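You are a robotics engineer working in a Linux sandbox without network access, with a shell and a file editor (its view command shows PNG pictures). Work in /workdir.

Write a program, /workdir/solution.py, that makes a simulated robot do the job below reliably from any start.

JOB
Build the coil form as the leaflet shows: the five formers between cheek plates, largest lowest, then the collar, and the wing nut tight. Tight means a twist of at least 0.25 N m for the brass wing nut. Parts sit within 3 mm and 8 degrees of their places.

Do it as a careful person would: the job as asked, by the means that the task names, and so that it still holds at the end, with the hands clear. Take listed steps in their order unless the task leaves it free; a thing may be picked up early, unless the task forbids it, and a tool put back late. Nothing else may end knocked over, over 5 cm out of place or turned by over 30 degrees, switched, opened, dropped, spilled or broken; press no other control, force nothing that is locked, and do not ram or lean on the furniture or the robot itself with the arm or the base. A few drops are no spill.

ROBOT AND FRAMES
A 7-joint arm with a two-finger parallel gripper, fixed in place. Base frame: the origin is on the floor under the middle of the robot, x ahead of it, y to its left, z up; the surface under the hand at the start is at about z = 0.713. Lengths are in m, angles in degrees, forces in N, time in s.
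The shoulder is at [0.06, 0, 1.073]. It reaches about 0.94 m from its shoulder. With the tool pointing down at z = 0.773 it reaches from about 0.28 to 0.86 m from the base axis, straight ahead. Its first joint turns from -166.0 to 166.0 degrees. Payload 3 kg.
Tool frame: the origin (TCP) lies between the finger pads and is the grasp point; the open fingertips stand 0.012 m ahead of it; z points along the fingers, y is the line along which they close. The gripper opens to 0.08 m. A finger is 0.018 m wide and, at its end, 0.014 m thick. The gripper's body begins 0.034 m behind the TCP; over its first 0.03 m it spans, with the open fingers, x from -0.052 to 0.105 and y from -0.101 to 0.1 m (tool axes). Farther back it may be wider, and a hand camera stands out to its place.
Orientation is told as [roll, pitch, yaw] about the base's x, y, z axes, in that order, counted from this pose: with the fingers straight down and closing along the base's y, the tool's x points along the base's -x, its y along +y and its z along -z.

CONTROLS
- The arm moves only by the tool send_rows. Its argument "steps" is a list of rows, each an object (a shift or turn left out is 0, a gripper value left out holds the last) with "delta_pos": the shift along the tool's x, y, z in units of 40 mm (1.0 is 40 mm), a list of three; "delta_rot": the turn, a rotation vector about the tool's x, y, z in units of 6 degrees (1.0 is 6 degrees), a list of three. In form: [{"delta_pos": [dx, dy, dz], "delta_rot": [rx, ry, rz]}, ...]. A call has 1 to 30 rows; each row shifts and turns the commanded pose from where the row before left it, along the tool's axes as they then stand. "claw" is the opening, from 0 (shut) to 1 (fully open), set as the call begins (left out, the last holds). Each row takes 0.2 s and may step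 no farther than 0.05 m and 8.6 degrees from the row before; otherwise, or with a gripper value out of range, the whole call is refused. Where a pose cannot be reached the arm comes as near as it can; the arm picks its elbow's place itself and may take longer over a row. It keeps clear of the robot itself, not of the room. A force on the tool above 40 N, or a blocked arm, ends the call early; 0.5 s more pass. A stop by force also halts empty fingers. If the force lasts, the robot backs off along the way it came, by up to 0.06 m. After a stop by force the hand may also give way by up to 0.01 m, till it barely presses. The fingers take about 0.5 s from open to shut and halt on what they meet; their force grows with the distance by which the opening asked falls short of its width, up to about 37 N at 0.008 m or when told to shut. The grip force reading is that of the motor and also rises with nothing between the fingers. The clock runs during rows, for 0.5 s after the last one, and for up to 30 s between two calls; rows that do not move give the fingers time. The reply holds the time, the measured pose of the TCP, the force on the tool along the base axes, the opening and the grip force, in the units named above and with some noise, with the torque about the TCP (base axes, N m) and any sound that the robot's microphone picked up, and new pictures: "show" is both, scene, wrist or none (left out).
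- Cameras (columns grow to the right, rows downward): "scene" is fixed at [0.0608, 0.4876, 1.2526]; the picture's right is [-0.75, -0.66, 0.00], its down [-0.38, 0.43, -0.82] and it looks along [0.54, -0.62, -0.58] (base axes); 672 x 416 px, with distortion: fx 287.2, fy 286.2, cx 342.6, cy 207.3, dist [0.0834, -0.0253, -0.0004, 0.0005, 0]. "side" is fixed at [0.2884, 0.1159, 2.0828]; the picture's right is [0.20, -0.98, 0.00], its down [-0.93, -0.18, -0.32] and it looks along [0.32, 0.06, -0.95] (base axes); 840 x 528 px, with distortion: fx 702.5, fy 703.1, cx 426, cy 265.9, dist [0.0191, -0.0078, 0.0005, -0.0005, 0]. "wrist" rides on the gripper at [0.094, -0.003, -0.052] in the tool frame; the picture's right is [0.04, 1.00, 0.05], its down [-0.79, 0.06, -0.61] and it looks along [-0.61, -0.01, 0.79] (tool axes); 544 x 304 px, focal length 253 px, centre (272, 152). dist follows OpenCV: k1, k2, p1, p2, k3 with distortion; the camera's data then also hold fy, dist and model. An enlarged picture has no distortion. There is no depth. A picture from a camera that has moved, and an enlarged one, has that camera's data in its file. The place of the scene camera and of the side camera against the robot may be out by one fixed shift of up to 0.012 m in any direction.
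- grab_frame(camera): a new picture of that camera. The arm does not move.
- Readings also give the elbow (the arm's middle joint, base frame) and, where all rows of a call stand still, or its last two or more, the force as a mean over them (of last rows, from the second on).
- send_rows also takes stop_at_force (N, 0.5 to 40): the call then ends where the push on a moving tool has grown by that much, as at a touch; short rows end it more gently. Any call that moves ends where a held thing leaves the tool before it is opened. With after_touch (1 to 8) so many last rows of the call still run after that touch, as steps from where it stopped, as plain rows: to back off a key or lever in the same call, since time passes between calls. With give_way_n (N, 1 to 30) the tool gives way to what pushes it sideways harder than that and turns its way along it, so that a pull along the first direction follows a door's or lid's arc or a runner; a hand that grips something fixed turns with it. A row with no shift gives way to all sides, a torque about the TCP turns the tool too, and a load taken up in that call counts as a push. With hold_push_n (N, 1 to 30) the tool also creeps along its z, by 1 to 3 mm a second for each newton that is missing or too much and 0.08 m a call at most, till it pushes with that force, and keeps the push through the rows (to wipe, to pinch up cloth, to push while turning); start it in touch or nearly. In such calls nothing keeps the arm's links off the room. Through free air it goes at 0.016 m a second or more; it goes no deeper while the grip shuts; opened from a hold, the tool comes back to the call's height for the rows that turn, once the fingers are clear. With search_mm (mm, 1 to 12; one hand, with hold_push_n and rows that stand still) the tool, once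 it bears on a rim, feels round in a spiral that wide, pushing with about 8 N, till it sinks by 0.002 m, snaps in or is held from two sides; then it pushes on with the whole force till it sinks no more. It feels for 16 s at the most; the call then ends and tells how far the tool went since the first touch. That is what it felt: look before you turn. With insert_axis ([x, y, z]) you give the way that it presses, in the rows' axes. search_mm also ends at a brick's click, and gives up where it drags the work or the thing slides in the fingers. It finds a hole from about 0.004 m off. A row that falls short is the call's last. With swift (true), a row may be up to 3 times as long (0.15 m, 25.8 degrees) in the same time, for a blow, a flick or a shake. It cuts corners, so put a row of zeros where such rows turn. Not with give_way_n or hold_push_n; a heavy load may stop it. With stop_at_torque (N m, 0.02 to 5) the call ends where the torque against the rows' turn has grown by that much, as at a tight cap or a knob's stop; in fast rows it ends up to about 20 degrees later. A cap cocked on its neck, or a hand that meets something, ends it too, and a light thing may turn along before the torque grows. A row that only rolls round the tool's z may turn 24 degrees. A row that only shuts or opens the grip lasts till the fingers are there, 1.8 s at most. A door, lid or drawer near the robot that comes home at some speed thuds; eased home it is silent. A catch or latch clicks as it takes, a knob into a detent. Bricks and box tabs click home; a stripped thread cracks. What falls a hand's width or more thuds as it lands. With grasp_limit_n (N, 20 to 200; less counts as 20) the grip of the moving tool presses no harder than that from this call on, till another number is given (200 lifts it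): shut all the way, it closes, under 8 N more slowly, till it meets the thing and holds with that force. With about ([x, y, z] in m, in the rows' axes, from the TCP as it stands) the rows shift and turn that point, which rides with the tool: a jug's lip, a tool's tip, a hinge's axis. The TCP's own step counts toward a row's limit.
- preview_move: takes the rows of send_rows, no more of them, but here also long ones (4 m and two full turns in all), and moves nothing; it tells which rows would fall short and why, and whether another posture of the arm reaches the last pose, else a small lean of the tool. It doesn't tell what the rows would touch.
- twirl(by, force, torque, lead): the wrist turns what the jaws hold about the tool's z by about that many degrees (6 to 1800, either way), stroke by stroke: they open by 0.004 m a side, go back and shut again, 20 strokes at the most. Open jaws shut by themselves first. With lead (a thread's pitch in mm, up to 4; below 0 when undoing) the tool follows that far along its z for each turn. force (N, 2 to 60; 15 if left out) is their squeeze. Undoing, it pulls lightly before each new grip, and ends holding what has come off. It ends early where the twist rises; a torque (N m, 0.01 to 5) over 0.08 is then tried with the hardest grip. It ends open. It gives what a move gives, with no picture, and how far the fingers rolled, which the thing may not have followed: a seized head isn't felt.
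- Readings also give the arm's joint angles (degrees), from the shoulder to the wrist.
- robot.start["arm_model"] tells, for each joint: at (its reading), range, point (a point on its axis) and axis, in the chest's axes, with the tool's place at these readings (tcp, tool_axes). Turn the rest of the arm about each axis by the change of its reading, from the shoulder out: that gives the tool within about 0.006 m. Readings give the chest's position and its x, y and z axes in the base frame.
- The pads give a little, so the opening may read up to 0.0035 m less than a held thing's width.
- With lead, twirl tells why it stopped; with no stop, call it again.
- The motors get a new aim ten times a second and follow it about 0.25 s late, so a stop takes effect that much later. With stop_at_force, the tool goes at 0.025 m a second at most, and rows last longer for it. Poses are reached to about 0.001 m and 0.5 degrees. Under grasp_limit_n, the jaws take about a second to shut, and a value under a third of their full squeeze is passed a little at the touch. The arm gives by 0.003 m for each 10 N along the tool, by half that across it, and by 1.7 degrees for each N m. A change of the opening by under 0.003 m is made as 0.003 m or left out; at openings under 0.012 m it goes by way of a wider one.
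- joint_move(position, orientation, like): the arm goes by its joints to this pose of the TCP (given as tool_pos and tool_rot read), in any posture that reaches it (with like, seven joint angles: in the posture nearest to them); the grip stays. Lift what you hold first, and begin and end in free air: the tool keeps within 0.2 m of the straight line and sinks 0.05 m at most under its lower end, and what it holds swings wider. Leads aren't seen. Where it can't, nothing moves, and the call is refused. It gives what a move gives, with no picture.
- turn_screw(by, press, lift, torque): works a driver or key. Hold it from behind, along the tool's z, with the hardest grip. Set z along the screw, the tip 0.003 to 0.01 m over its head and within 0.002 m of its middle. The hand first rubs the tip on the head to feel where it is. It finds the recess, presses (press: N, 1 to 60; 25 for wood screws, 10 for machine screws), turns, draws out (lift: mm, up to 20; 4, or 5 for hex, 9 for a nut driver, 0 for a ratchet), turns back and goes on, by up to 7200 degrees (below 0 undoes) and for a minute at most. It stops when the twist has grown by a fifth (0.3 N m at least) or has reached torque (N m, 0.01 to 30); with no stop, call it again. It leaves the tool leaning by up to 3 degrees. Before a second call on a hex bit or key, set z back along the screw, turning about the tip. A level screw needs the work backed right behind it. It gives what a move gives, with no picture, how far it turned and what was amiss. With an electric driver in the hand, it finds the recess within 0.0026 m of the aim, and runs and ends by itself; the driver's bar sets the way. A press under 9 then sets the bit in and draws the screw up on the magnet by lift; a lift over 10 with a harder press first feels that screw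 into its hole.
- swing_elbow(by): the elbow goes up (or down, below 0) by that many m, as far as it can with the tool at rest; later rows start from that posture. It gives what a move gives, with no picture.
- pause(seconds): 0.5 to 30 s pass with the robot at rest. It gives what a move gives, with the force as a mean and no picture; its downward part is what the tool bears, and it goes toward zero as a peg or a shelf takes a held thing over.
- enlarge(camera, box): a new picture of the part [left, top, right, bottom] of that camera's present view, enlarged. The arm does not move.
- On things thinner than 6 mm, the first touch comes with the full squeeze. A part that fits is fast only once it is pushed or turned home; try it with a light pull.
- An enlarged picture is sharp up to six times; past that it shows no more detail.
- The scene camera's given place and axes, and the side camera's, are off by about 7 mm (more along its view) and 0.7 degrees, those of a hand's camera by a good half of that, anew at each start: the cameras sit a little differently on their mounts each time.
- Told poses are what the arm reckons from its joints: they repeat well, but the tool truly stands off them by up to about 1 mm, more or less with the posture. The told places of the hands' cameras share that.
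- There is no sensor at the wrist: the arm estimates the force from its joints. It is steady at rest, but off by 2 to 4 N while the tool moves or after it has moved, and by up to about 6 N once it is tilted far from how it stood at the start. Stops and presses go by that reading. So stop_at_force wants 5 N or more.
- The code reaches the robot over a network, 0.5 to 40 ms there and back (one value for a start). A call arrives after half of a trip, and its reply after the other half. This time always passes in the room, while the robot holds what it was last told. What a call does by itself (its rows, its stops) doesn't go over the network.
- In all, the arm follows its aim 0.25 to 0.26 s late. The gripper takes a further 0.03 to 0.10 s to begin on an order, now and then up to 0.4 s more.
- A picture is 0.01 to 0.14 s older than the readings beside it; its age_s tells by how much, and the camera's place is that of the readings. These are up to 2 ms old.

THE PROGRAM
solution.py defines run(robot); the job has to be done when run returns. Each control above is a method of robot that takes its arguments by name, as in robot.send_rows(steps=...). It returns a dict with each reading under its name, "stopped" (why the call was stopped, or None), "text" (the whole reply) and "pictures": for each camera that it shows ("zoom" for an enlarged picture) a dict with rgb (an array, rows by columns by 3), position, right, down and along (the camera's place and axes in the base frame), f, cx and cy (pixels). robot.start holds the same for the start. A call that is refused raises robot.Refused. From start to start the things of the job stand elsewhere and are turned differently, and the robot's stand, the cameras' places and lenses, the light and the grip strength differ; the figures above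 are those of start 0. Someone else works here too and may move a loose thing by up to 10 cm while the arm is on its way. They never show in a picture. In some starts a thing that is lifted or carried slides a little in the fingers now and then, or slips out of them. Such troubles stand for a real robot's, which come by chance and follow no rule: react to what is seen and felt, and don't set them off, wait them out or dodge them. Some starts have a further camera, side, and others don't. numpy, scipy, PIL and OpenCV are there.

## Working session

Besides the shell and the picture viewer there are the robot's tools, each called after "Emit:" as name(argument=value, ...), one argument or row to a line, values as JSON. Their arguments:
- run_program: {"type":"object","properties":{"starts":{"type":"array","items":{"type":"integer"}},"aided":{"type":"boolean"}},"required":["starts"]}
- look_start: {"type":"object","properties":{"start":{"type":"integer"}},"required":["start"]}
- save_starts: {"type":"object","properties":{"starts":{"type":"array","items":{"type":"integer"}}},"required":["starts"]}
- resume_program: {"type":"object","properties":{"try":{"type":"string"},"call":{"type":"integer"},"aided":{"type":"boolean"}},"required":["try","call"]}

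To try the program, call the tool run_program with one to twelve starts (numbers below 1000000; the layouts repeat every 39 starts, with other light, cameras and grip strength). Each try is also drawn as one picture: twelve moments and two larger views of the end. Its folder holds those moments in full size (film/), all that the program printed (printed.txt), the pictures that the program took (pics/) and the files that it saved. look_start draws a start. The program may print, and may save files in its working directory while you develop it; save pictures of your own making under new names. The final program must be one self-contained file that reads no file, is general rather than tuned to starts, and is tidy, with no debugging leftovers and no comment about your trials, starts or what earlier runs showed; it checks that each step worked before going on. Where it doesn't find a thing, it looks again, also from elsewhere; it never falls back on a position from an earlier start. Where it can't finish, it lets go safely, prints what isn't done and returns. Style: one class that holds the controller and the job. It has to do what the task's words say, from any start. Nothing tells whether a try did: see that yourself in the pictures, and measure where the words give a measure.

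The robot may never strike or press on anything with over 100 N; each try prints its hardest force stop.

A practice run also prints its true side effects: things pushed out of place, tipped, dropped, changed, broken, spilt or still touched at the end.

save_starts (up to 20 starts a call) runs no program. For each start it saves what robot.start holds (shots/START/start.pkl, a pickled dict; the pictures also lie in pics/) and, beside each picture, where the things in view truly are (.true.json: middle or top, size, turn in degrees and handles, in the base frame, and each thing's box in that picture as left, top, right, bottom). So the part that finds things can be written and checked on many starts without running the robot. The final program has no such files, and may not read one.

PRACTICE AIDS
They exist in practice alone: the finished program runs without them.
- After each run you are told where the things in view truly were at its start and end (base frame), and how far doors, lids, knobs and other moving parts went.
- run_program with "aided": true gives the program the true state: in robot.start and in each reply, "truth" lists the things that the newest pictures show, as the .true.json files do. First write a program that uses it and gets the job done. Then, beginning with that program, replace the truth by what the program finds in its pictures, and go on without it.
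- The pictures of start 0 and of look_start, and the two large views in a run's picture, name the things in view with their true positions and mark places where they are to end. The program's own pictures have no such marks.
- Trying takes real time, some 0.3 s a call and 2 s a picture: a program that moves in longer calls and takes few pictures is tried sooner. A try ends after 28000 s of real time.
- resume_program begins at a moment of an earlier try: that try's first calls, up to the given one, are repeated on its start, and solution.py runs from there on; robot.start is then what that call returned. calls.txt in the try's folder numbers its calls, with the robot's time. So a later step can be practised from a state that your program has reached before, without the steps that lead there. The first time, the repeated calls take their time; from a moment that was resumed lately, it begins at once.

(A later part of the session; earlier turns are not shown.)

View /workdir/dev/a.png

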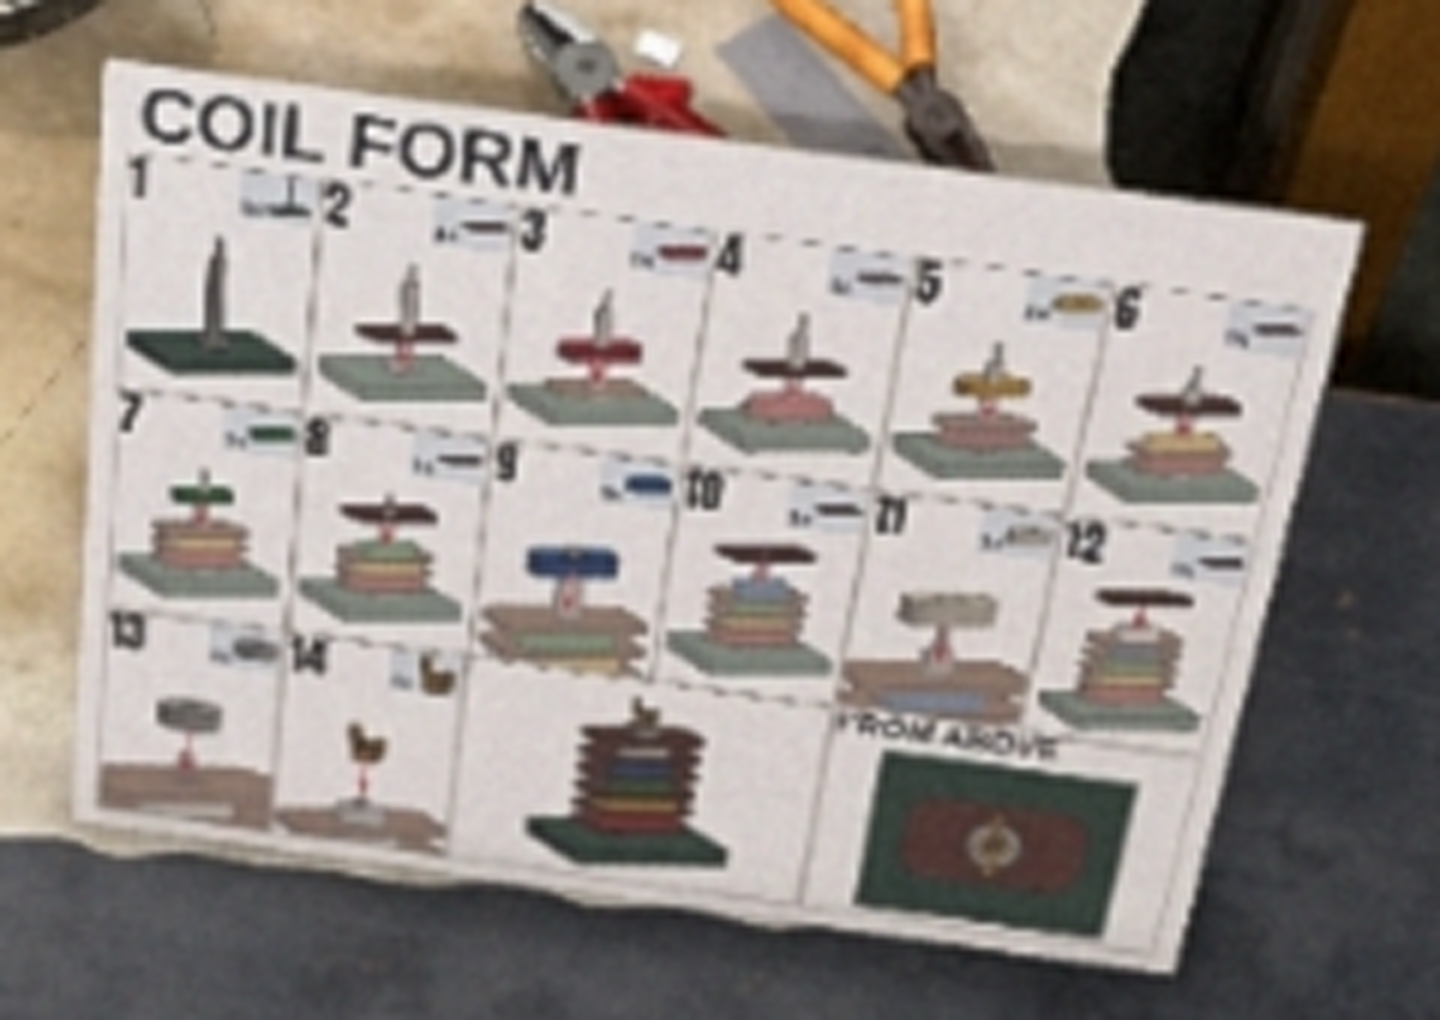

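```bash
cd /workdir && cat > dev/common.py <<'E'
import json,pickle,numpy as np,cv2
def load(s):
    st=pickle.load(open(f'/workdir/shots/{s}/start.pkl','rb'))
    T={}
    for c in st['pictures']:
        for e in json.load(open(f'/workdir/shots/{s}/pics/000_{c}.true.json'))['things']:
            T[(e['name'],tuple(e['centre']))]=e
    return st,[T[k] for k in sorted(T)]
def montage(ims,cols):
    h=max(i.shape[0] for i in ims);w=max(i.shape[1] for i in ims)
    rows=(len(ims)+cols-1)//cols
    M=np.zeros((rows*h,cols*w,3),np.uint8)
    for k,i in enumerate(ims):
        if i.ndim==2: i=np.dstack([i]*3)
        M[(k//cols)*h:(k//cols)*h+i.shape[0],(k%cols)*w:(k%cols)*w+i.shape[1]]=i
    return M
E
python3 -c "
import sys;sys.path.insert(0,'dev')
from common import *
for s in range(39):
    st,T=load(s)
    a=[e for e in T if e['name']=='former arbor'][0]
    n=[e for e in T if 'nut' in e['name']]
    c=[e for e in T if 'collar' in e['name']]
    parts=[e for e in T if any(k in e['name'] for k in ['plate','coil former','nut','collar'])]
    r=[np.hypot(e['centre'][0]-.06,e['centre'][1]) for e in parts]
    az=[np.degrees(np.arctan2(e['centre'][1],e['centre'][0]-.06)) for e in parts]
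    tp=st['tool_pos']
    print(s,len(parts),'arb r %.2f az %.0f'%(np.hypot(a['centre'][0]-.06,a['centre'][1]),np.degrees(np.arctan2(a['centre'][1],a['centre'][0]-.06))),'tool az %.0f'%np.degrees(np.arctan2(tp[1],tp[0]-.06)),a['size'],a['yaw'],a['foot_top_z'],'r %.2f-%.2f az %.0f..%.0f'%(min(r),max(r),min(az),max(az)),'nut',[x['tilt'] for x in n],'others',[(e['name'],e['tilt']) for e in T if e['tilt'] and 'nut' not in e['name']],[e['name'] for e in T if e not in parts and e is not a], [e['name'][0] for e in sorted([e for e in T if 'coil former' in e['name']],key=lambda e:-e['size'][1])])
for k in range(4):
    ims=[]
    for s in range(k*10,min(39,k*10+10)):
        im=cv2.imread(f'shots/{s}/pics/000_side.png'); im=cv2.resize(im,None,fx=.75,fy=.75,interpolation=cv2.INTER_AREA); cv2.putText(im,str(s),(5,25),0,1,(0,255,255),2); ims.append(im)
    cv2.imwrite(f'dev/m{k}.png',montage(ims,3))
"
```

```text
0 13 arb r 0.67 az 17 tool az 25 [0.107, 0.146, 0.145] -118.0 [0.713, 0.858] r 0.52-0.86 az -14..45 nut [0] others [] ['cheek board'] ['r', 'y', 'g', 'b', 'w']
1 13 arb r 0.61 az 56 tool az 36 [0.11, 0.15, 0.149] -88.0 [0.719, 0.868] r 0.52-0.81 az 27..89 nut [0] others [] ['former board'] ['r', 'y', 'g', 'b', 'w']
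2 13 arb r 0.46 az 51 tool az 49 [0.105, 0.143, 0.142] -48.0 [0.711, 0.853] r 0.41-0.70 az 16..88 nut [0] others [] ['cheek board', 'former board'] ['r', 'y', 'g', 'b', 'w']
3 13 arb r 0.51 az 8 tool az 45 [0.104, 0.142, 0.14] 22.0 [0.717, 0.858] r 0.39-0.66 az -33..45 nut [0] others [] ['cheek board'] ['r', 'y', 'g', 'b', 'w']
4 13 arb r 0.66 az 45 tool az 34 [0.112, 0.153, 0.152] -129.0 [0.701, 0.852] r 0.58-0.80 az 20..79 nut [90] others [] ['former board'] ['r', 'y', 'g', 'b', 'w']
5 13 arb r 0.58 az 57 tool az 32 [0.103, 0.141, 0.139] -11.0 [0.705, 0.845] r 0.38-0.75 az 15..91 nut [90] others [] ['coil form leaflet', 'former board'] ['r', 'y', 'g', 'b', 'w']
6 13 arb r 0.58 az 49 tool az 33 [0.103, 0.14, 0.139] 163.0 [0.718, 0.856] r 0.46-0.78 az 11..83 nut [0] others [] ['former board'] ['r', 'y', 'g', 'b', 'w']
7 13 arb r 0.59 az 64 tool az 90 [0.11, 0.15, 0.149] -13.0 [0.72, 0.868] r 0.47-0.75 az 30..95 nut [0] others [] ['cheek board'] ['r', 'y', 'g', 'b', 'w']
8 13 arb r 0.59 az 4 tool az 29 [0.112, 0.153, 0.151] 56.0 [0.708, 0.86] r 0.52-0.75 az -30..39 nut [0] others [] ['cheek board'] ['r', 'y', 'g', 'b', 'w']
9 13 arb r 0.58 az 60 tool az 13 [0.107, 0.146, 0.144] -75.0 [0.719, 0.863] r 0.47-0.83 az 25..89 nut [90] others [] ['former board'] ['r', 'y', 'g', 'b', 'w']
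10 13 arb r 0.65 az 59 tool az 66 [0.115, 0.157, 0.155] -125.0 [0.715, 0.871] r 0.48-0.85 az 28..87 nut [0] others [] ['cheek board', 'former board'] ['r', 'y', 'g', 'b', 'w']
11 13 arb r 0.63 az 46 tool az 2 [0.119, 0.162, 0.161] 62.0 [0.713, 0.873] r 0.54-0.78 az 18..78 nut [0] others [] ['former board'] ['r', 'y', 'g', 'b', 'w']
12 13 arb r 0.74 az 48 tool az 8 [0.105, 0.144, 0.142] -147.0 [0.717, 0.859] r 0.62-0.82 az 25..81 nut [90] others [] [] ['r', 'y', 'g', 'b', 'w']
13 13 arb r 0.69 az 49 tool az 14 [0.106, 0.145, 0.144] -57.0 [0.707, 0.851] r 0.57-0.84 az 21..78 nut [90] others [] ['former board'] ['r', 'y', 'g', 'b', 'w']
14 13 arb r 0.61 az 59 tool az 87 [0.113, 0.154, 0.152] 112.0 [0.716, 0.868] r 0.47-0.86 az 31..95 nut [0] others [] ['cheek board'] ['r', 'y', 'g', 'b', 'w']
15 13 arb r 0.66 az 49 tool az 25 [0.102, 0.14, 0.138] -161.0 [0.702, 0.841] r 0.56-0.82 az 20..78 nut [90] others [] ['former board'] ['r', 'y', 'g', 'b', 'w']
16 13 arb r 0.73 az 50 tool az 34 [0.113, 0.154, 0.152] 143.0 [0.718, 0.87] r 0.60-0.83 az 23..80 nut [0] others [] ['former board'] ['r', 'y', 'g', 'b', 'w']
17 13 arb r 0.64 az 41 tool az 74 [0.113, 0.154, 0.152] -146.0 [0.704, 0.856] r 0.53-0.75 az 9..73 nut [0] others [] ['cheek board'] ['r', 'y', 'g', 'b', 'w']
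18 13 arb r 0.57 az 2 tool az -43 [0.108, 0.148, 0.146] -79.0 [0.704, 0.85] r 0.46-0.71 az -28..46 nut [0] others [] ['former board'] ['r', 'y', 'g', 'b', 'w']
19 13 arb r 0.61 az 53 tool az 53 [0.106, 0.144, 0.143] 141.0 [0.71, 0.853] r 0.54-0.77 az 19..84 nut [90] others [] ['cheek board', 'former board'] ['r', 'y', 'g', 'b', 'w']
20 13 arb r 0.56 az 59 tool az 106 [0.102, 0.139, 0.138] 107.0 [0.718, 0.855] r 0.49-0.82 az 30..97 nut [0] others [] ['cheek board'] ['r', 'y', 'g', 'b', 'w']
21 13 arb r 0.51 az 55 tool az 38 [0.103, 0.141, 0.139] -23.0 [0.706, 0.846] r 0.41-0.71 az 21..96 nut [0] others [] ['former board'] ['r', 'y', 'g', 'b', 'w']
22 13 arb r 0.59 az 60 tool az 48 [0.114, 0.156, 0.154] 78.0 [0.704, 0.858] r 0.49-0.83 az 28..93 nut [0] others [] ['coil form leaflet', 'former board'] ['r', 'y', 'g', 'b', 'w']
23 13 arb r 0.75 az 51 tool az 27 [0.111, 0.151, 0.149] -118.0 [0.702, 0.851] r 0.56-0.85 az 24..79 nut [0] others [] ['former board'] ['r', 'y', 'g', 'b', 'w']
24 13 arb r 0.64 az 57 tool az 17 [0.11, 0.15, 0.148] 43.0 [0.713, 0.862] r 0.46-0.81 az 30..93 nut [0] others [] ['former board'] ['r', 'y', 'g', 'b', 'w']
25 13 arb r 0.69 az 22 tool az 37 [0.112, 0.152, 0.151] 161.0 [0.704, 0.854] r 0.55-0.86 az -6..56 nut [90] others [] ['cheek board'] ['r', 'y', 'g', 'b', 'w']
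26 13 arb r 0.63 az 47 tool az 49 [0.117, 0.159, 0.158] 28.0 [0.705, 0.863] r 0.33-0.86 az 20..85 nut [0] others [] ['cheek board', 'coil form leaflet'] ['r', 'y', 'g', 'b', 'w']
27 13 arb r 0.53 az 62 tool az 59 [0.106, 0.144, 0.142] -171.0 [0.705, 0.848] r 0.39-0.73 az 22..94 nut [0] others [] ['cheek board', 'former board'] ['r', 'y', 'g', 'b', 'w']
28 13 arb r 0.70 az 48 tool az 3 [0.113, 0.154, 0.152] 41.0 [0.705, 0.857] r 0.58-0.86 az 20..83 nut [0] others [] [] ['r', 'y', 'g', 'b', 'w']
29 13 arb r 0.63 az 52 tool az 85 [0.109, 0.149, 0.148] 38.0 [0.702, 0.85] r 0.55-0.80 az 21..85 nut [0] others [] ['cheek board'] ['r', 'y', 'g', 'b', 'w']
30 13 arb r 0.70 az 58 tool az 64 [0.107, 0.145, 0.144] -57.0 [0.715, 0.859] r 0.53-0.85 az 29..89 nut [0] others [] ['cheek board'] ['r', 'y', 'g', 'b', 'w']
31 13 arb r 0.61 az 51 tool az 82 [0.102, 0.139, 0.138] 131.0 [0.702, 0.84] r 0.49-0.78 az 16..86 nut [90] others [] ['cheek board'] ['r', 'y', 'g', 'b', 'w']
32 13 arb r 0.63 az 31 tool az -2 [0.116, 0.158, 0.157] 85.0 [0.701, 0.858] r 0.44-0.78 az -1..66 nut [90] others [] ['former board'] ['r', 'y', 'g', 'b', 'w']
33 13 arb r 0.60 az 42 tool az 11 [0.114, 0.156, 0.154] -92.0 [0.719, 0.873] r 0.36-0.85 az 3..65 nut [0] others [] ['former board'] ['r', 'y', 'g', 'b', 'w']
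34 13 arb r 0.74 az 0 tool az 2 [0.111, 0.152, 0.15] -98.0 [0.713, 0.863] r 0.58-0.83 az -26..35 nut [90] others [] [] ['r', 'y', 'g', 'b', 'w']
35 13 arb r 0.68 az 48 tool az 69 [0.103, 0.14, 0.139] 31.0 [0.706, 0.844] r 0.58-0.81 az 17..76 nut [0] others [] ['cheek board'] ['r', 'y', 'g', 'b', 'w']
36 13 arb r 0.63 az 58 tool az 86 [0.105, 0.144, 0.142] -19.0 [0.718, 0.86] r 0.50-0.81 az 25..90 nut [0] others [] ['cheek board'] ['r', 'y', 'g', 'b', 'w']
37 13 arb r 0.59 az 64 tool az 112 [0.102, 0.139, 0.137] 173.0 [0.71, 0.847] r 0.43-0.78 az 29..98 nut [0] others [] [] ['r', 'y', 'g', 'b', 'w']
38 13 arb r 0.72 az 49 tool az 47 [0.114, 0.156, 0.154] 138.0 [0.712, 0.866] r 0.61-0.83 az 15..79 nut [0] others [] ['cheek board', 'former board'] ['r', 'y', 'g', 'b', 'w']
```

View /workdir/dev/m0.png

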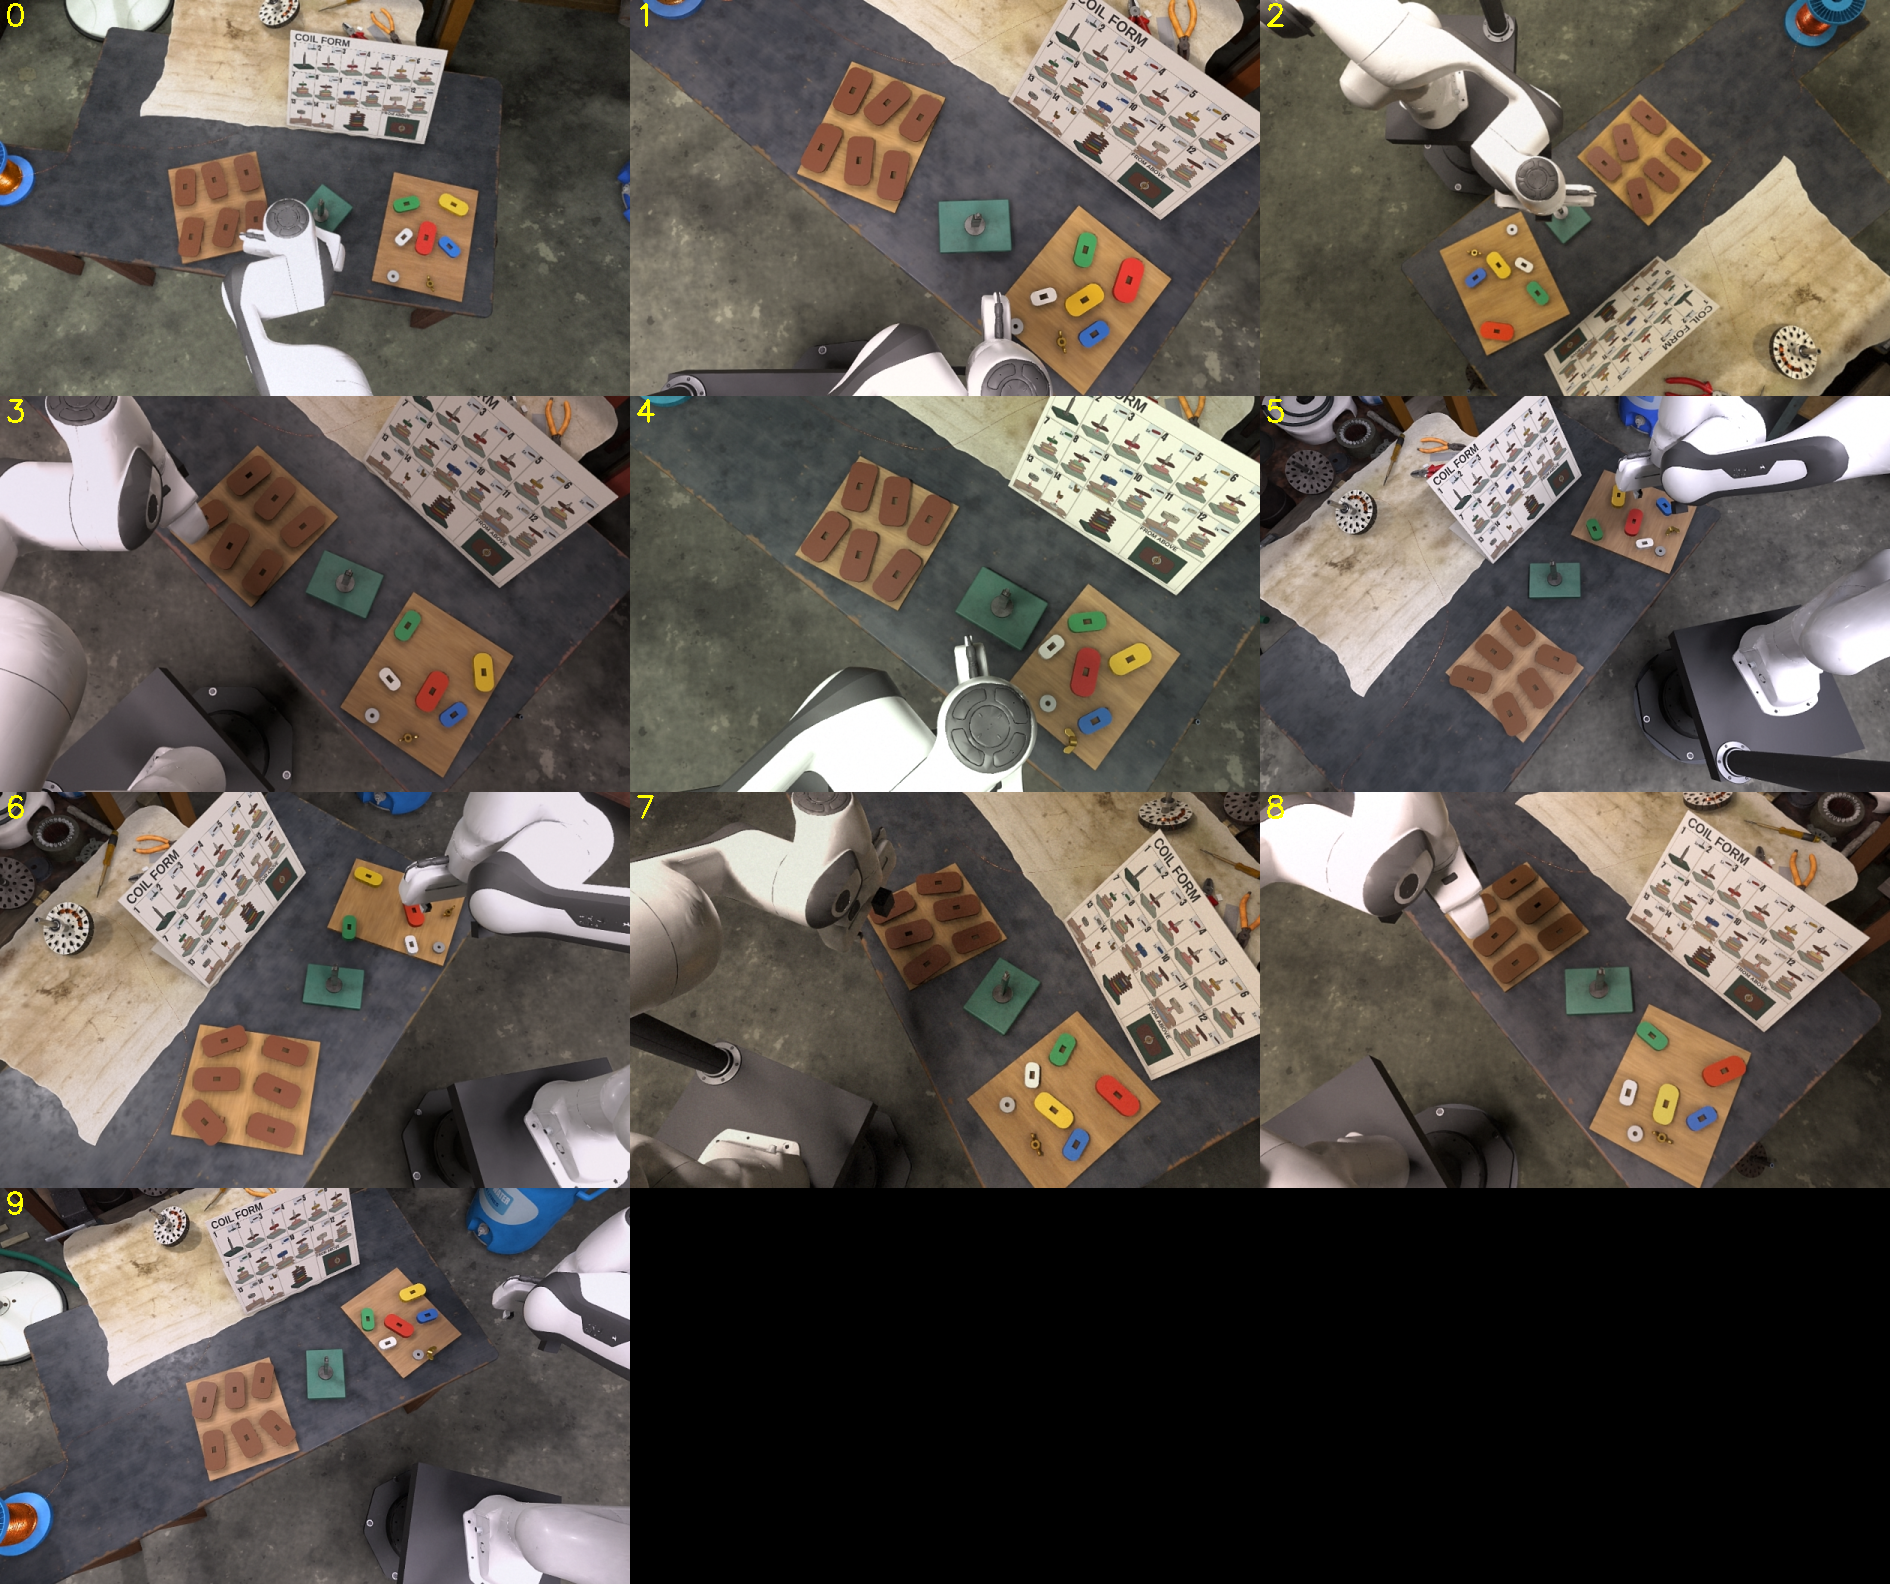

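```bash
cd /workdir && python3 -c "
import sys;sys.path.insert(0,'dev')
from common import *
ims=[]
for s in range(0,39,2):
    im=cv2.imread(f'shots/{s}/pics/000_scene.png'); im=cv2.resize(im,None,fx=.7,fy=.7,interpolation=cv2.INTER_AREA); cv2.putText(im,str(s),(5,25),0,1,(0,255,255),2); ims.append(im)
cv2.imwrite(f'dev/sc.png',montage(ims,4))
for s in range(39):
    st,T=load(s)
    print(s,[ (c,p['position'].round(2).tolist(),p['f'],p['rgb'].shape[:2],p.get('model')) for c,p in st['pictures'].items()], (st['pictures']['wrist']['position']-st['tool_pos']).round(4),st['pictures']['wrist']['along'])
"
```

```text
0 [('scene', [0.06, 0.49, 1.25], 287.2, (416, 672), 'radial'), ('wrist', [0.42, 0.21, 1.05], 252.7, (304, 544), None), ('side', [0.29, 0.12, 2.08], 702.5, (528, 840), 'radial')] [-0.0946 -0.0031  0.0504] [ 0.6143 -0.0144 -0.7889]
1 [('scene', [0.06, 0.5, 1.25], 307.6, (416, 672), 'radial'), ('wrist', [0.32, 0.26, 1.03], 221.6, (304, 544), None), ('side', [0.35, 0.35, 1.78], 667.3, (528, 840), 'radial')] [-0.0894 -0.0035  0.0475] [ 0.5827  0.0583 -0.8105]
2 [('scene', [0.4, 0.49, 1.24], 238.2, (416, 672), 'radial'), ('wrist', [0.26, 0.33, 1.09], 207.8, (304, 544), None), ('side', [0.48, 0.4, 2.14], 686.2, (528, 840), 'radial')] [-0.0936 -0.0016  0.0509] [ 0.5933 -0.0465 -0.8037]
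3 [('scene', [0.23, -0.64, 1.42], 272.1, (416, 672), 'radial'), ('wrist', [0.3, 0.34, 1.08], 237.9, (304, 544), None), ('side', [0.36, -0.02, 1.76], 648.6, (528, 840), 'radial')] [-0.0903  0.      0.0479] [ 0.6223 -0.0126 -0.7827]
4 [('scene', [0.22, -0.48, 1.24], 304.5, (416, 672), 'radial'), ('wrist', [0.34, 0.25, 1.07], 218.2, (304, 544), None), ('side', [0.41, 0.25, 1.73], 682.8, (528, 840), 'radial')] [-0.0924 -0.0028  0.0478] [ 0.5267  0.0458 -0.8488]
5 [('scene', [0.41, -0.64, 1.4], 292.7, (416, 672), 'radial'), ('wrist', [0.34, 0.23, 1.04], 215.5, (304, 544), None), ('side', [-0.04, 0.51, 1.69], 502.0, (528, 840), 'radial')] [-0.0881 -0.0028  0.0506] [ 0.6162 -0.0059 -0.7876]
6 [('scene', [0.06, 0.65, 1.41], 255.8, (416, 672), 'radial'), ('wrist', [0.34, 0.23, 1.11], 229.6, (304, 544), None), ('side', [0.06, 0.53, 1.72], 579.9, (528, 840), 'radial')] [-0.0921 -0.0032  0.0497] [ 0.4956 -0.0084 -0.8685]
7 [('scene', [0.39, 0.64, 1.25], 243.6, (416, 672), 'radial'), ('wrist', [-0.02, 0.5, 1.02], 235.4, (304, 544), None), ('side', [0.39, 0.17, 1.72], 622.5, (528, 840), 'radial')] [-0.0847 -0.0033  0.0449] [ 0.527  -0.0469 -0.8486]
8 [('scene', [0.23, 0.49, 1.25], 296.6, (416, 672), 'radial'), ('wrist', [0.38, 0.22, 1.1], 254.9, (304, 544), None), ('side', [0.4, -0.21, 1.72], 605.7, (528, 840), 'radial')] [-0.0864 -0.003   0.0449] [ 0.628   0.0456 -0.7769]
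9 [('scene', [0.05, 0.64, 1.41], 232.8, (416, 672), 'radial'), ('wrist', [0.39, 0.1, 1.05], 207.5, (304, 544), None), ('side', [0.02, 0.46, 1.74], 494.1, (528, 840), 'radial')] [-0.0894  0.0039  0.0478] [ 0.6145  0.0571 -0.7869]
10 [('scene', [0.41, -0.63, 1.42], 310.0, (416, 672), 'radial'), ('wrist', [0.16, 0.43, 1.09], 241.8, (304, 544), None), ('side', [0.23, 0.2, 2.06], 709.6, (528, 840), 'radial')] [-0.0923  0.0025  0.0461] [ 0.5891  0.0077 -0.8081]
11 [('scene', [0.06, 0.64, 1.25], 214.7, (416, 672), 'radial'), ('wrist', [0.44, 0.01, 1.1], 241.2, (304, 544), None), ('side', [0.3, 0.32, 1.78], 660.9, (528, 840), 'radial')] [-0.0881 -0.0065  0.0471] [ 0.5103 -0.0579 -0.8581]
12 [('scene', [0.06, 0.5, 1.25], 231.0, (416, 672), 'radial'), ('wrist', [0.43, 0.06, 1.08], 235.6, (304, 544), None), ('side', [0.36, 0.38, 1.78], 648.6, (528, 840), 'radial')] [-0.0883 -0.0048  0.0511] [ 0.5654  0.0326 -0.8242]
13 [('scene', [0.05, 0.64, 1.4], 228.9, (416, 672), 'radial'), ('wrist', [0.37, 0.11, 1.05], 217.3, (304, 544), None), ('side', [0.29, 0.23, 1.71], 709.6, (528, 840), 'radial')] [-0.087   0.0056  0.0494] [ 0.5538  0.058  -0.8306]
14 [('scene', [0.05, 0.64, 1.41], 258.0, (416, 672), 'radial'), ('wrist', [-0.01, 0.41, 1.1], 239.6, (304, 544), None), ('side', [0.53, 0.31, 1.74], 579.1, (528, 840), 'radial')] [-0.0943  0.0015  0.0508] [ 0.5305  0.0599 -0.8456]
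15 [('scene', [0.06, 0.64, 1.4], 259.1, (416, 672), 'radial'), ('wrist', [0.34, 0.17, 1.11], 255.0, (304, 544), None), ('side', [0.23, 0.49, 1.73], 487.1, (528, 840), 'radial')] [-0.0869 -0.0011  0.0473] [ 0.4921  0.051  -0.8691]
16 [('scene', [0.22, 0.5, 1.41], 275.2, (416, 672), 'radial'), ('wrist', [0.33, 0.24, 1.08], 235.6, (304, 544), None), ('side', [0.35, 0.34, 1.77], 600.5, (528, 840), 'radial')] [-0.088  -0.0024  0.0475] [ 0.4921  0.0486 -0.8691]
17 [('scene', [0.22, -0.49, 1.4], 330.3, (416, 672), 'radial'), ('wrist', [0.1, 0.45, 1.03], 255.3, (304, 544), None), ('side', [0.27, 0.27, 1.71], 709.6, (528, 840), 'radial')] [-0.0889  0.0035  0.0461] [ 0.5625  0.0229 -0.8265]
18 [('scene', [0.05, 0.63, 1.4], 308.8, (416, 672), 'radial'), ('wrist', [0.33, -0.33, 1.04], 210.3, (304, 544), None), ('side', [0.33, 0.08, 1.76], 589.4, (528, 840), 'radial')] [-0.0902  0.0006  0.0506] [ 0.6291 -0.0576 -0.7751]
19 [('scene', [0.39, 0.65, 1.4], 282.0, (416, 672), 'radial'), ('wrist', [0.29, 0.41, 1.09], 222.3, (304, 544), None), ('side', [0.58, 0.7, 1.71], 650.6, (528, 840), 'radial')] [-0.0856 -0.0041  0.0479] [ 0.6064  0.0509 -0.7936]
20 [('scene', [0.22, 0.65, 1.41], 303.9, (416, 672), 'radial'), ('wrist', [-0.15, 0.44, 1.06], 227.8, (304, 544), None), ('side', [0.39, 0.19, 1.77], 635.4, (528, 840), 'radial')] [-0.0836 -0.0023  0.0466] [ 0.5412 -0.0295 -0.8404]
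21 [('scene', [0.06, 0.64, 1.4], 251.5, (416, 672), 'radial'), ('wrist', [0.35, 0.29, 1.07], 239.3, (304, 544), None), ('side', [0.17, 0.59, 1.73], 643.6, (528, 840), 'radial')] [-0.0931 -0.0041  0.0476] [ 0.5805  0.0259 -0.8139]
22 [('scene', [0.39, 0.64, 1.24], 311.5, (416, 672), 'radial'), ('wrist', [0.32, 0.39, 1.07], 258.0, (304, 544), None), ('side', [0.04, 0.66, 1.77], 553.1, (528, 840), 'radial')] [-0.086   0.005   0.0482] [ 0.6112  0.0137 -0.7913]
23 [('scene', [0.22, 0.64, 1.39], 272.7, (416, 672), 'radial'), ('wrist', [0.42, 0.23, 1.04], 241.9, (304, 544), None), ('side', [0.18, 0.43, 1.72], 502.3, (528, 840), 'radial')] [-0.0893  0.0032  0.0506] [ 0.6034 -0.0439 -0.7963]
24 [('scene', [0.22, 0.64, 1.41], 214.7, (416, 672), 'radial'), ('wrist', [0.38, 0.12, 1.1], 257.6, (304, 544), None), ('side', [0.2, 0.25, 1.75], 709.6, (528, 840), 'radial')] [-0.0884 -0.0012  0.0465] [ 0.6271 -0.047  -0.7775]
25 [('scene', [0.06, -0.64, 1.41], 301.5, (416, 672), 'radial'), ('wrist', [0.31, 0.26, 1.03], 259.4, (304, 544), None), ('side', [0.48, -0.0, 1.76], 695.6, (528, 840), 'radial')] [-0.0945 -0.0057  0.0483] [ 0.6057  0.0061 -0.7957]
26 [('scene', [0.06, 0.49, 1.24], 253.7, (416, 672), 'radial'), ('wrist', [0.31, 0.39, 1.07], 219.9, (304, 544), None), ('side', [0.43, 0.0, 2.08], 695.6, (528, 840), 'radial')] [-0.0895 -0.0062  0.0501] [ 0.5123  0.0458 -0.8576]
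27 [('scene', [0.4, -0.48, 1.25], 342.7, (416, 672), 'radial'), ('wrist', [0.22, 0.4, 1.08], 229.4, (304, 544), None), ('side', [0.21, 0.31, 1.73], 691.4, (528, 840), 'radial')] [-0.0883 -0.0017  0.0496] [ 0.6175  0.0291 -0.786 ]
28 [('scene', [0.4, 0.64, 1.4], 228.4, (416, 672), 'radial'), ('wrist', [0.34, 0.02, 1.05], 211.0, (304, 544), None), ('side', [0.2, 0.25, 1.75], 702.5, (528, 840), 'radial')] [-0.0888 -0.0017  0.0479] [ 0.6173  0.0517 -0.7851]
29 [('scene', [0.4, -0.48, 1.4], 303.8, (416, 672), 'radial'), ('wrist', [0.01, 0.53, 1.0], 222.1, (304, 544), None), ('side', [0.44, 0.55, 1.78], 738.4, (528, 840), 'radial')] [-0.0961 -0.0022  0.0507] [ 0.5525 -0.0308 -0.833 ]
30 [('scene', [0.41, -0.48, 1.41], 286.5, (416, 672), 'radial'), ('wrist', [0.17, 0.43, 1.09], 259.2, (304, 544), None), ('side', [0.19, 0.21, 2.06], 723.8, (528, 840), 'radial')] [-0.0957 -0.0017  0.0499] [ 0.571  -0.0648 -0.8184]
31 [('scene', [0.39, 0.64, 1.24], 227.9, (416, 672), 'radial'), ('wrist', [0.04, 0.52, 1.03], 208.7, (304, 544), None), ('side', [0.27, 0.25, 1.79], 709.6, (528, 840), 'radial')] [-0.0917  0.0014  0.0452] [ 0.4931 -0.0533 -0.8683]
32 [('scene', [0.41, 0.64, 1.39], 291.6, (416, 672), 'radial'), ('wrist', [0.4, -0.02, 1.03], 243.2, (304, 544), None), ('side', [0.48, -0.07, 1.72], 674.3, (528, 840), 'radial')] [-0.0857 -0.0022  0.0479] [ 0.5254 -0.0712 -0.8479]
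33 [('scene', [0.4, 0.64, 1.41], 262.9, (416, 672), 'radial'), ('wrist', [0.37, 0.08, 1.12], 236.7, (304, 544), None), ('side', [0.47, 0.49, 1.78], 702.5, (528, 840), 'radial')] [-0.0911 -0.003   0.0465] [ 0.614  -0.023  -0.7889]
34 [('scene', [0.24, 0.5, 1.26], 256.4, (416, 672), 'radial'), ('wrist', [0.43, 0.01, 1.12], 221.2, (304, 544), None), ('side', [0.52, 0.15, 1.77], 535.5, (528, 840), 'radial')] [-0.0879 -0.0027  0.0481] [ 0.5223  0.0363 -0.852 ]
35 [('scene', [0.4, 0.64, 1.24], 224.2, (416, 672), 'radial'), ('wrist', [0.11, 0.39, 1.08], 254.2, (304, 544), None), ('side', [0.29, 0.41, 1.75], 491.0, (528, 840), 'radial')] [-0.0912  0.      0.0464] [ 0.4957 -0.0221 -0.8682]
36 [('scene', [0.22, 0.65, 1.41], 342.0, (416, 672), 'radial'), ('wrist', [0.01, 0.45, 1.06], 243.7, (304, 544), None), ('side', [0.28, 0.25, 1.75], 709.6, (528, 840), 'radial')] [-0.0836 -0.0054  0.0453] [ 0.491   0.029  -0.8707]
37 [('scene', [0.21, 0.64, 1.24], 239.5, (416, 672), 'radial'), ('wrist', [-0.19, 0.41, 1.1], 220.0, (304, 544), None), ('side', [-0.02, 0.42, 1.74], 627.1, (528, 840), 'radial')] [-0.091   0.0028  0.0507] [ 0.5078  0.0258 -0.8611]
38 [('scene', [0.4, 0.5, 1.4], 258.9, (416, 672), 'radial'), ('wrist', [0.33, 0.38, 1.01], 208.6, (304, 544), None), ('side', [0.35, 0.29, 1.78], 716.7, (528, 840), 'radial')] [-0.0858 -0.0025  0.0446] [ 0.6193  0.0649 -0.7824]
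```

View /workdir/dev/sc.png

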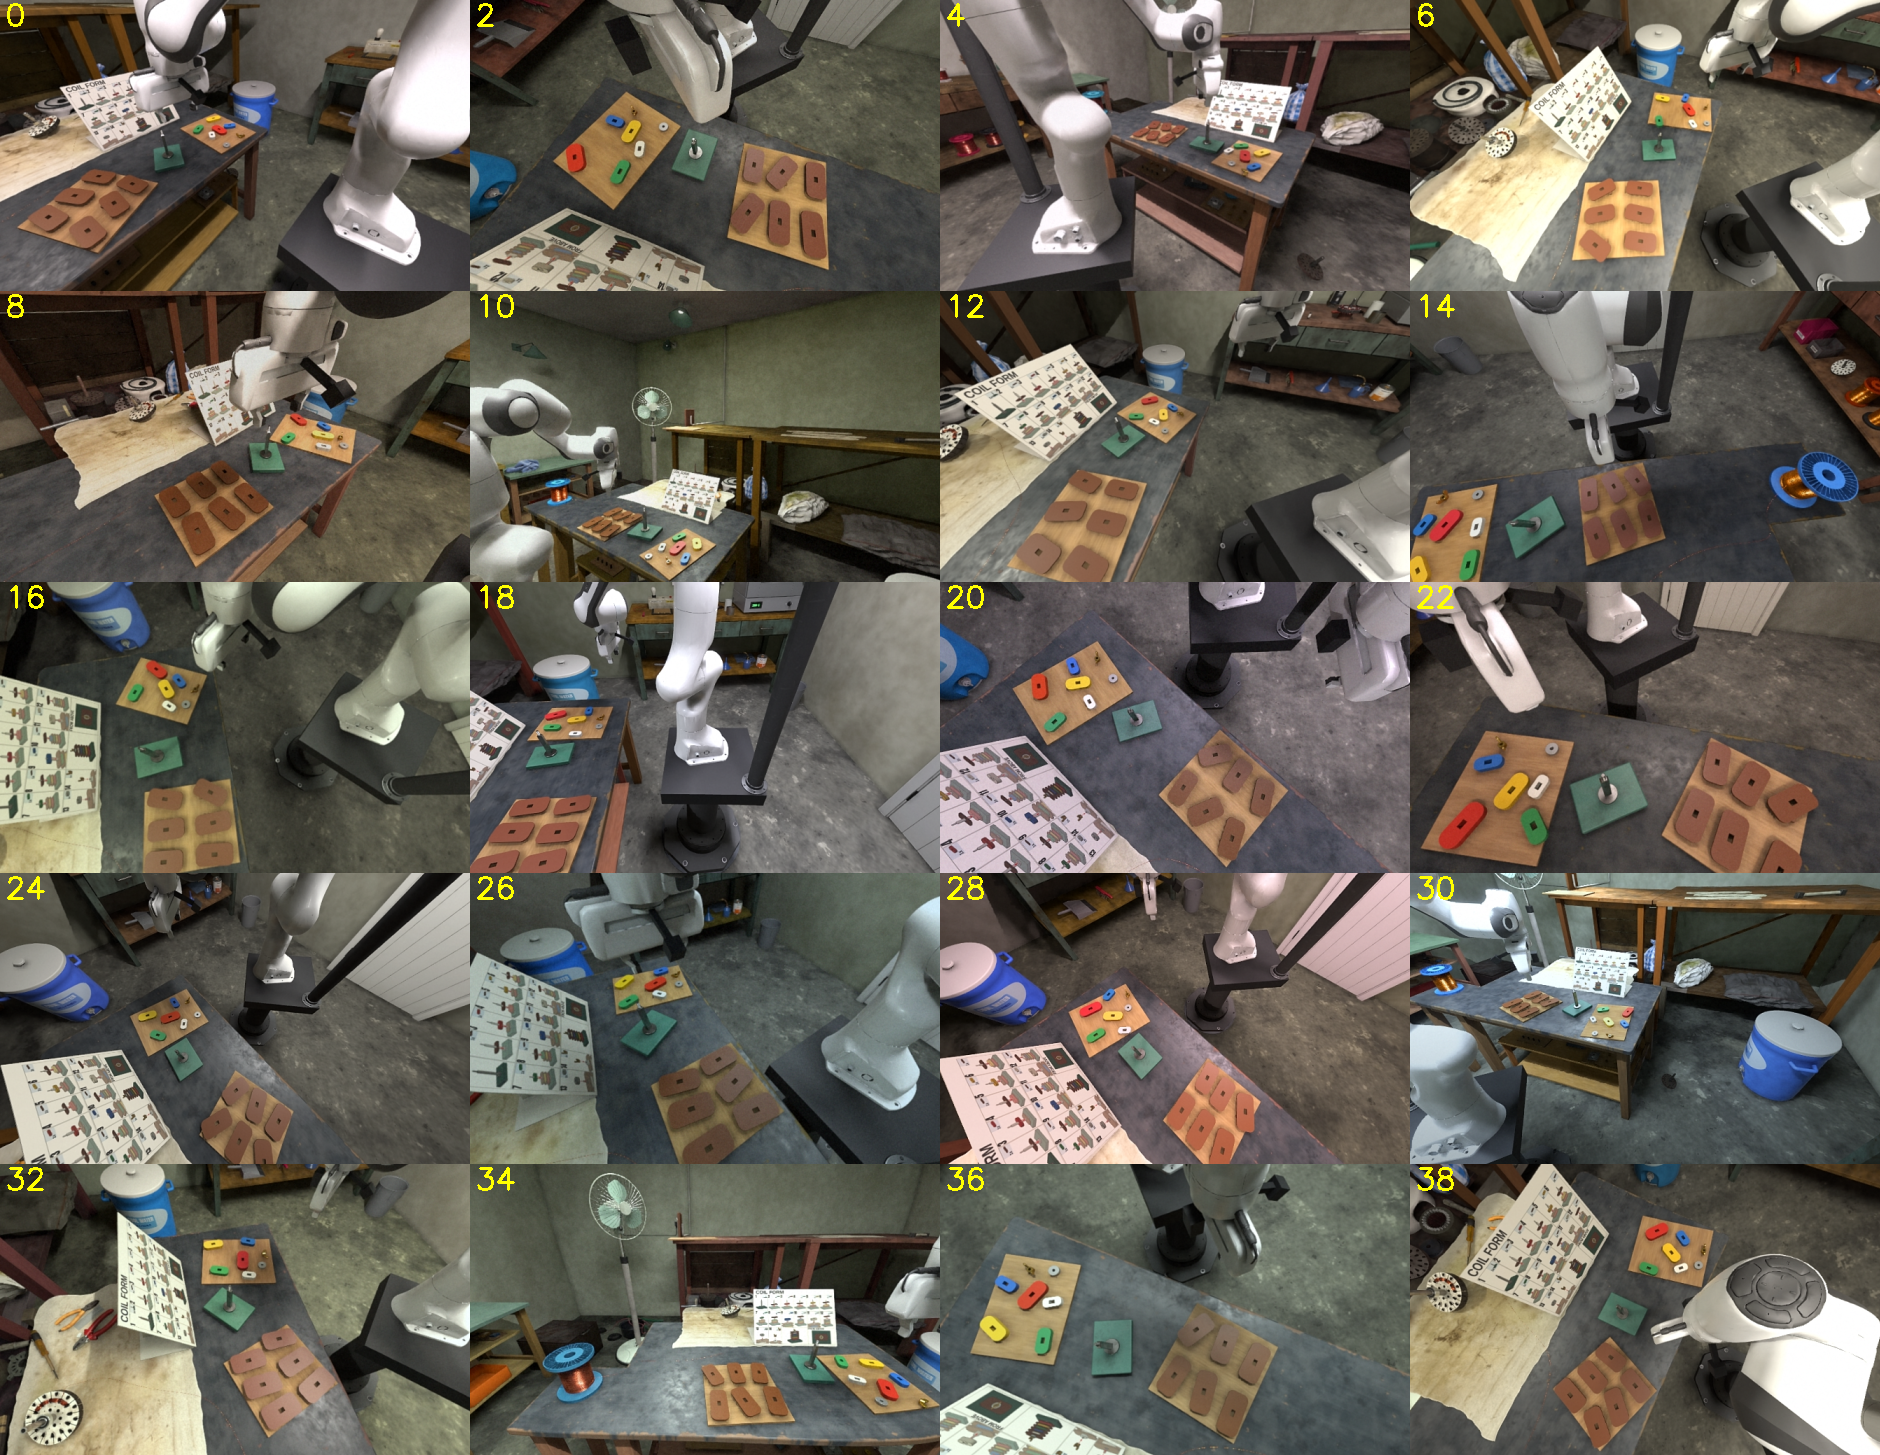

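```bash
cd /workdir && cat > dev/lib0.py <<'E'
import numpy as np, cv2, pickle, os, time
from scipy.spatial.transform import Rotation as Rot
R0=np.diag([-1.,1,-1])
def rot(axis,deg): return Rot.from_euler(axis,deg,degrees=True).as_matrix()
def toR(rpy): return Rot.from_euler('xyz',rpy,degrees=True).as_matrix()@R0
def toRPY(R): return Rot.from_matrix(R@R0).as_euler('xyz',degrees=True)
def ori(yaw,lean=0): return rot('z',yaw)@rot('y',lean)@R0
class X:
    def __init__(s,robot):
        s.r=robot; s.last=robot.start; s.n=0
    @property
    def p(s): return np.array(s.last['tool_pos'])
    @property
    def R(s): return toR(s.last['tool_rot'])
    def rows(s,p,R,step=.045,ang=8,n=None):
        p0,Ra=s.p,s.R
        rv=Rot.from_matrix(Ra.T@R).as_rotvec()
        d=np.array(p)-p0
        n=n or int(max(1,np.ceil(np.linalg.norm(d)/step),np.ceil(np.degrees(np.linalg.norm(rv))/ang)))
        out=[]
        for i in range(n):
            Ri=Ra@Rot.from_rotvec(rv*i/n).as_matrix()
            out.append(dict(delta_pos=(Ri.T@d/n/.04).tolist(),delta_rot=(np.degrees(rv)/n/6).tolist()))
        return out
    def go(s,p,R=None,step=.045,ang=8,n=None,quiet=False,**kw):
        R=s.R if R is None else R
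        rows=s.rows(p,R,step,ang,n)
        for i in range(0,len(rows),30):
            s.last=s.r.send_rows(steps=rows[i:i+30],**kw)
            if s.last['stopped']: break
        if not quiet: print('go',np.round(p,4),'err mm',((s.p-p)*1e3).round(1),'deg',np.degrees(Rot.from_matrix(s.R@R.T).as_rotvec()).round(2),s.last['wrist_force'],s.last['ft_torque'],s.last['grip_width'],s.last['joint angles'],s.last['stopped'],'t',s.last['time_s'])
        return s.last
    def call(s,name,**kw):
        r=getattr(s.r,name)(**kw)
        if 'tool_pos' in r: s.last=r
        print(name,{k:v for k,v in kw.items() if k!='steps'},'->',r['text'].replace('\n',' | '))
        return r
    def save(s,name,pic):
        d=dict(pic); d['tool_pos']=s.last['tool_pos']; d['tool_rot']=s.last['tool_rot']
        pickle.dump(d,open(name+'.pkl','wb'))
        cv2.imwrite(name+'.png',pic['rgb'][...,::-1])
    def snap(s,name,cam='wrist'):
        r=s.r.grab_frame(camera=cam); pic=r['pictures'][cam]; s.save(name,pic); return pic
    def zoom(s,name,base,P,rad,cam='wrist'):
        u=proj(base,P); z=(np.array(P)-base['position'])@base['along']; h=base['f']*rad/z
        H,W=base['rgb'].shape[:2]
        box=[int(max(0,u[0]-h)),int(max(0,u[1]-h)),int(min(W,u[0]+h)),int(min(H,u[1]+h))]
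        t=time.time()
        r=s.r.enlarge(camera=cam,box=box); pic=r['pictures']['zoom']; s.save(name,pic)
        print('zoom',name,box,pic['rgb'].shape,{k:v for k,v in pic.items() if k in('f','cx','cy')},round(time.time()-t,2))
        return pic
def proj(c,P):
    d=np.array(P)-c['position']; z=d@c['along']
    return np.stack([c['cx']+c['f']*(d@c['right'])/z,c['cy']+c['f']*(d@c['down'])/z],-1)
E
cat dev/lib0.py > solution.py; cat >> solution.py <<'E'
def run(robot):
    x=X(robot)
    print(os.getcwd(), os.path.exists('/workdir/dev'))
    T=robot.start['truth']; print(T[:2])
    print([m for m in dir(robot) if not m.startswith('_')])
    g=lambda n:[e for e in T if n in e['name']][0]
    a=g('arbor'); A=np.array(a['centre'])
    x.zoom('hand_scene',robot.start['pictures']['scene'],x.p+[0,0,.05],.13,'scene')
    # side view of the arbor
    x.go([A[0]-.10,A[1]-.03,.88],ori(16,-15))
    r=robot.grab_frame(camera='wrist'); print(r.keys(), r['text'])
    b=x.snap('a0')
    r=robot.enlarge(camera='wrist',box=[100.5,50.25,200.5,120.75]); print(r.keys(), r['text'],{k:v for k,v in r['pictures']['zoom'].items() if k!='rgb'},r['pictures']['zoom']['rgb'].shape)
    x.zoom('a0z',b,A,.08); x.zoom('a0t',b,[A[0],A[1],.84],.03)
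    x.go([A[0]+.0,A[1],.89],ori(-28,0))
    b=x.snap('a1'); x.zoom('a1z',b,A,.08); x.zoom('a1t',b,[A[0],A[1],.84],.03)
    x.go([A[0]+.0,A[1],.89],ori(62,0))
    b=x.snap('a2'); x.zoom('a2z',b,A,.08); x.zoom('a2t',b,[A[0],A[1],.84],.03)
    sc=robot.start['pictures']['scene']
    x.zoom('hand_scene2',sc,x.p+[0,0,.03],.13,'scene')
    x.go([A[0]-.04,A[1],.89],ori(180,35))
    b=x.snap('a3'); x.zoom('a3z',b,A,.06); x.zoom('a3t',b,[A[0],A[1],.84],.02)
    x.go([.58,.05,.92],ori(0,0))
    for n in ['nut','collar','white','red']:
        C=np.array(g(n)['centre'])
        x.go(C+[0.02,0,.04],ori(0,0))
        b=x.snap(n+'0'); x.zoom(n+'0z',b,C,.03 if n!='red' else .05)
        if n in('nut','collar'):
            x.go(C+[0.05,0,.04],ori(0,35))
            b=x.snap(n+'1'); x.zoom(n+'1z',b,C,.03)
        if n=='nut':
            x.go(C+[0,0,.03],ori(-63,-5))
            b=x.snap(n+'2'); x.zoom(n+'2z',b,C,.03)
    x.go([.58,.05,.92],ori(0,0)); x.go([.58,.4,.92],ori(0,0))
    C=np.array([0.618, 0.43, 0.734])
    x.go(C+[0.02,0,.05],ori(0,0))
    b=x.snap('pl0'); x.zoom('pl0z',b,C,.06)
    x.go(C+[-0.08,0,.04],ori(0,-15))
    b=x.snap('pl1'); x.zoom('pl1z',b,C,.06)
    x.go(C+[0.05,0,.06],ori(0,35))
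    b=x.snap('pl2'); x.zoom('pl2z',b,C,.06)
    for i in range(3): x.call('send_rows',steps=[{}])
    x.call('preview_move',steps=x.rows([.85,.45,.75],ori(20)))
E
```

```text
(no output)
```

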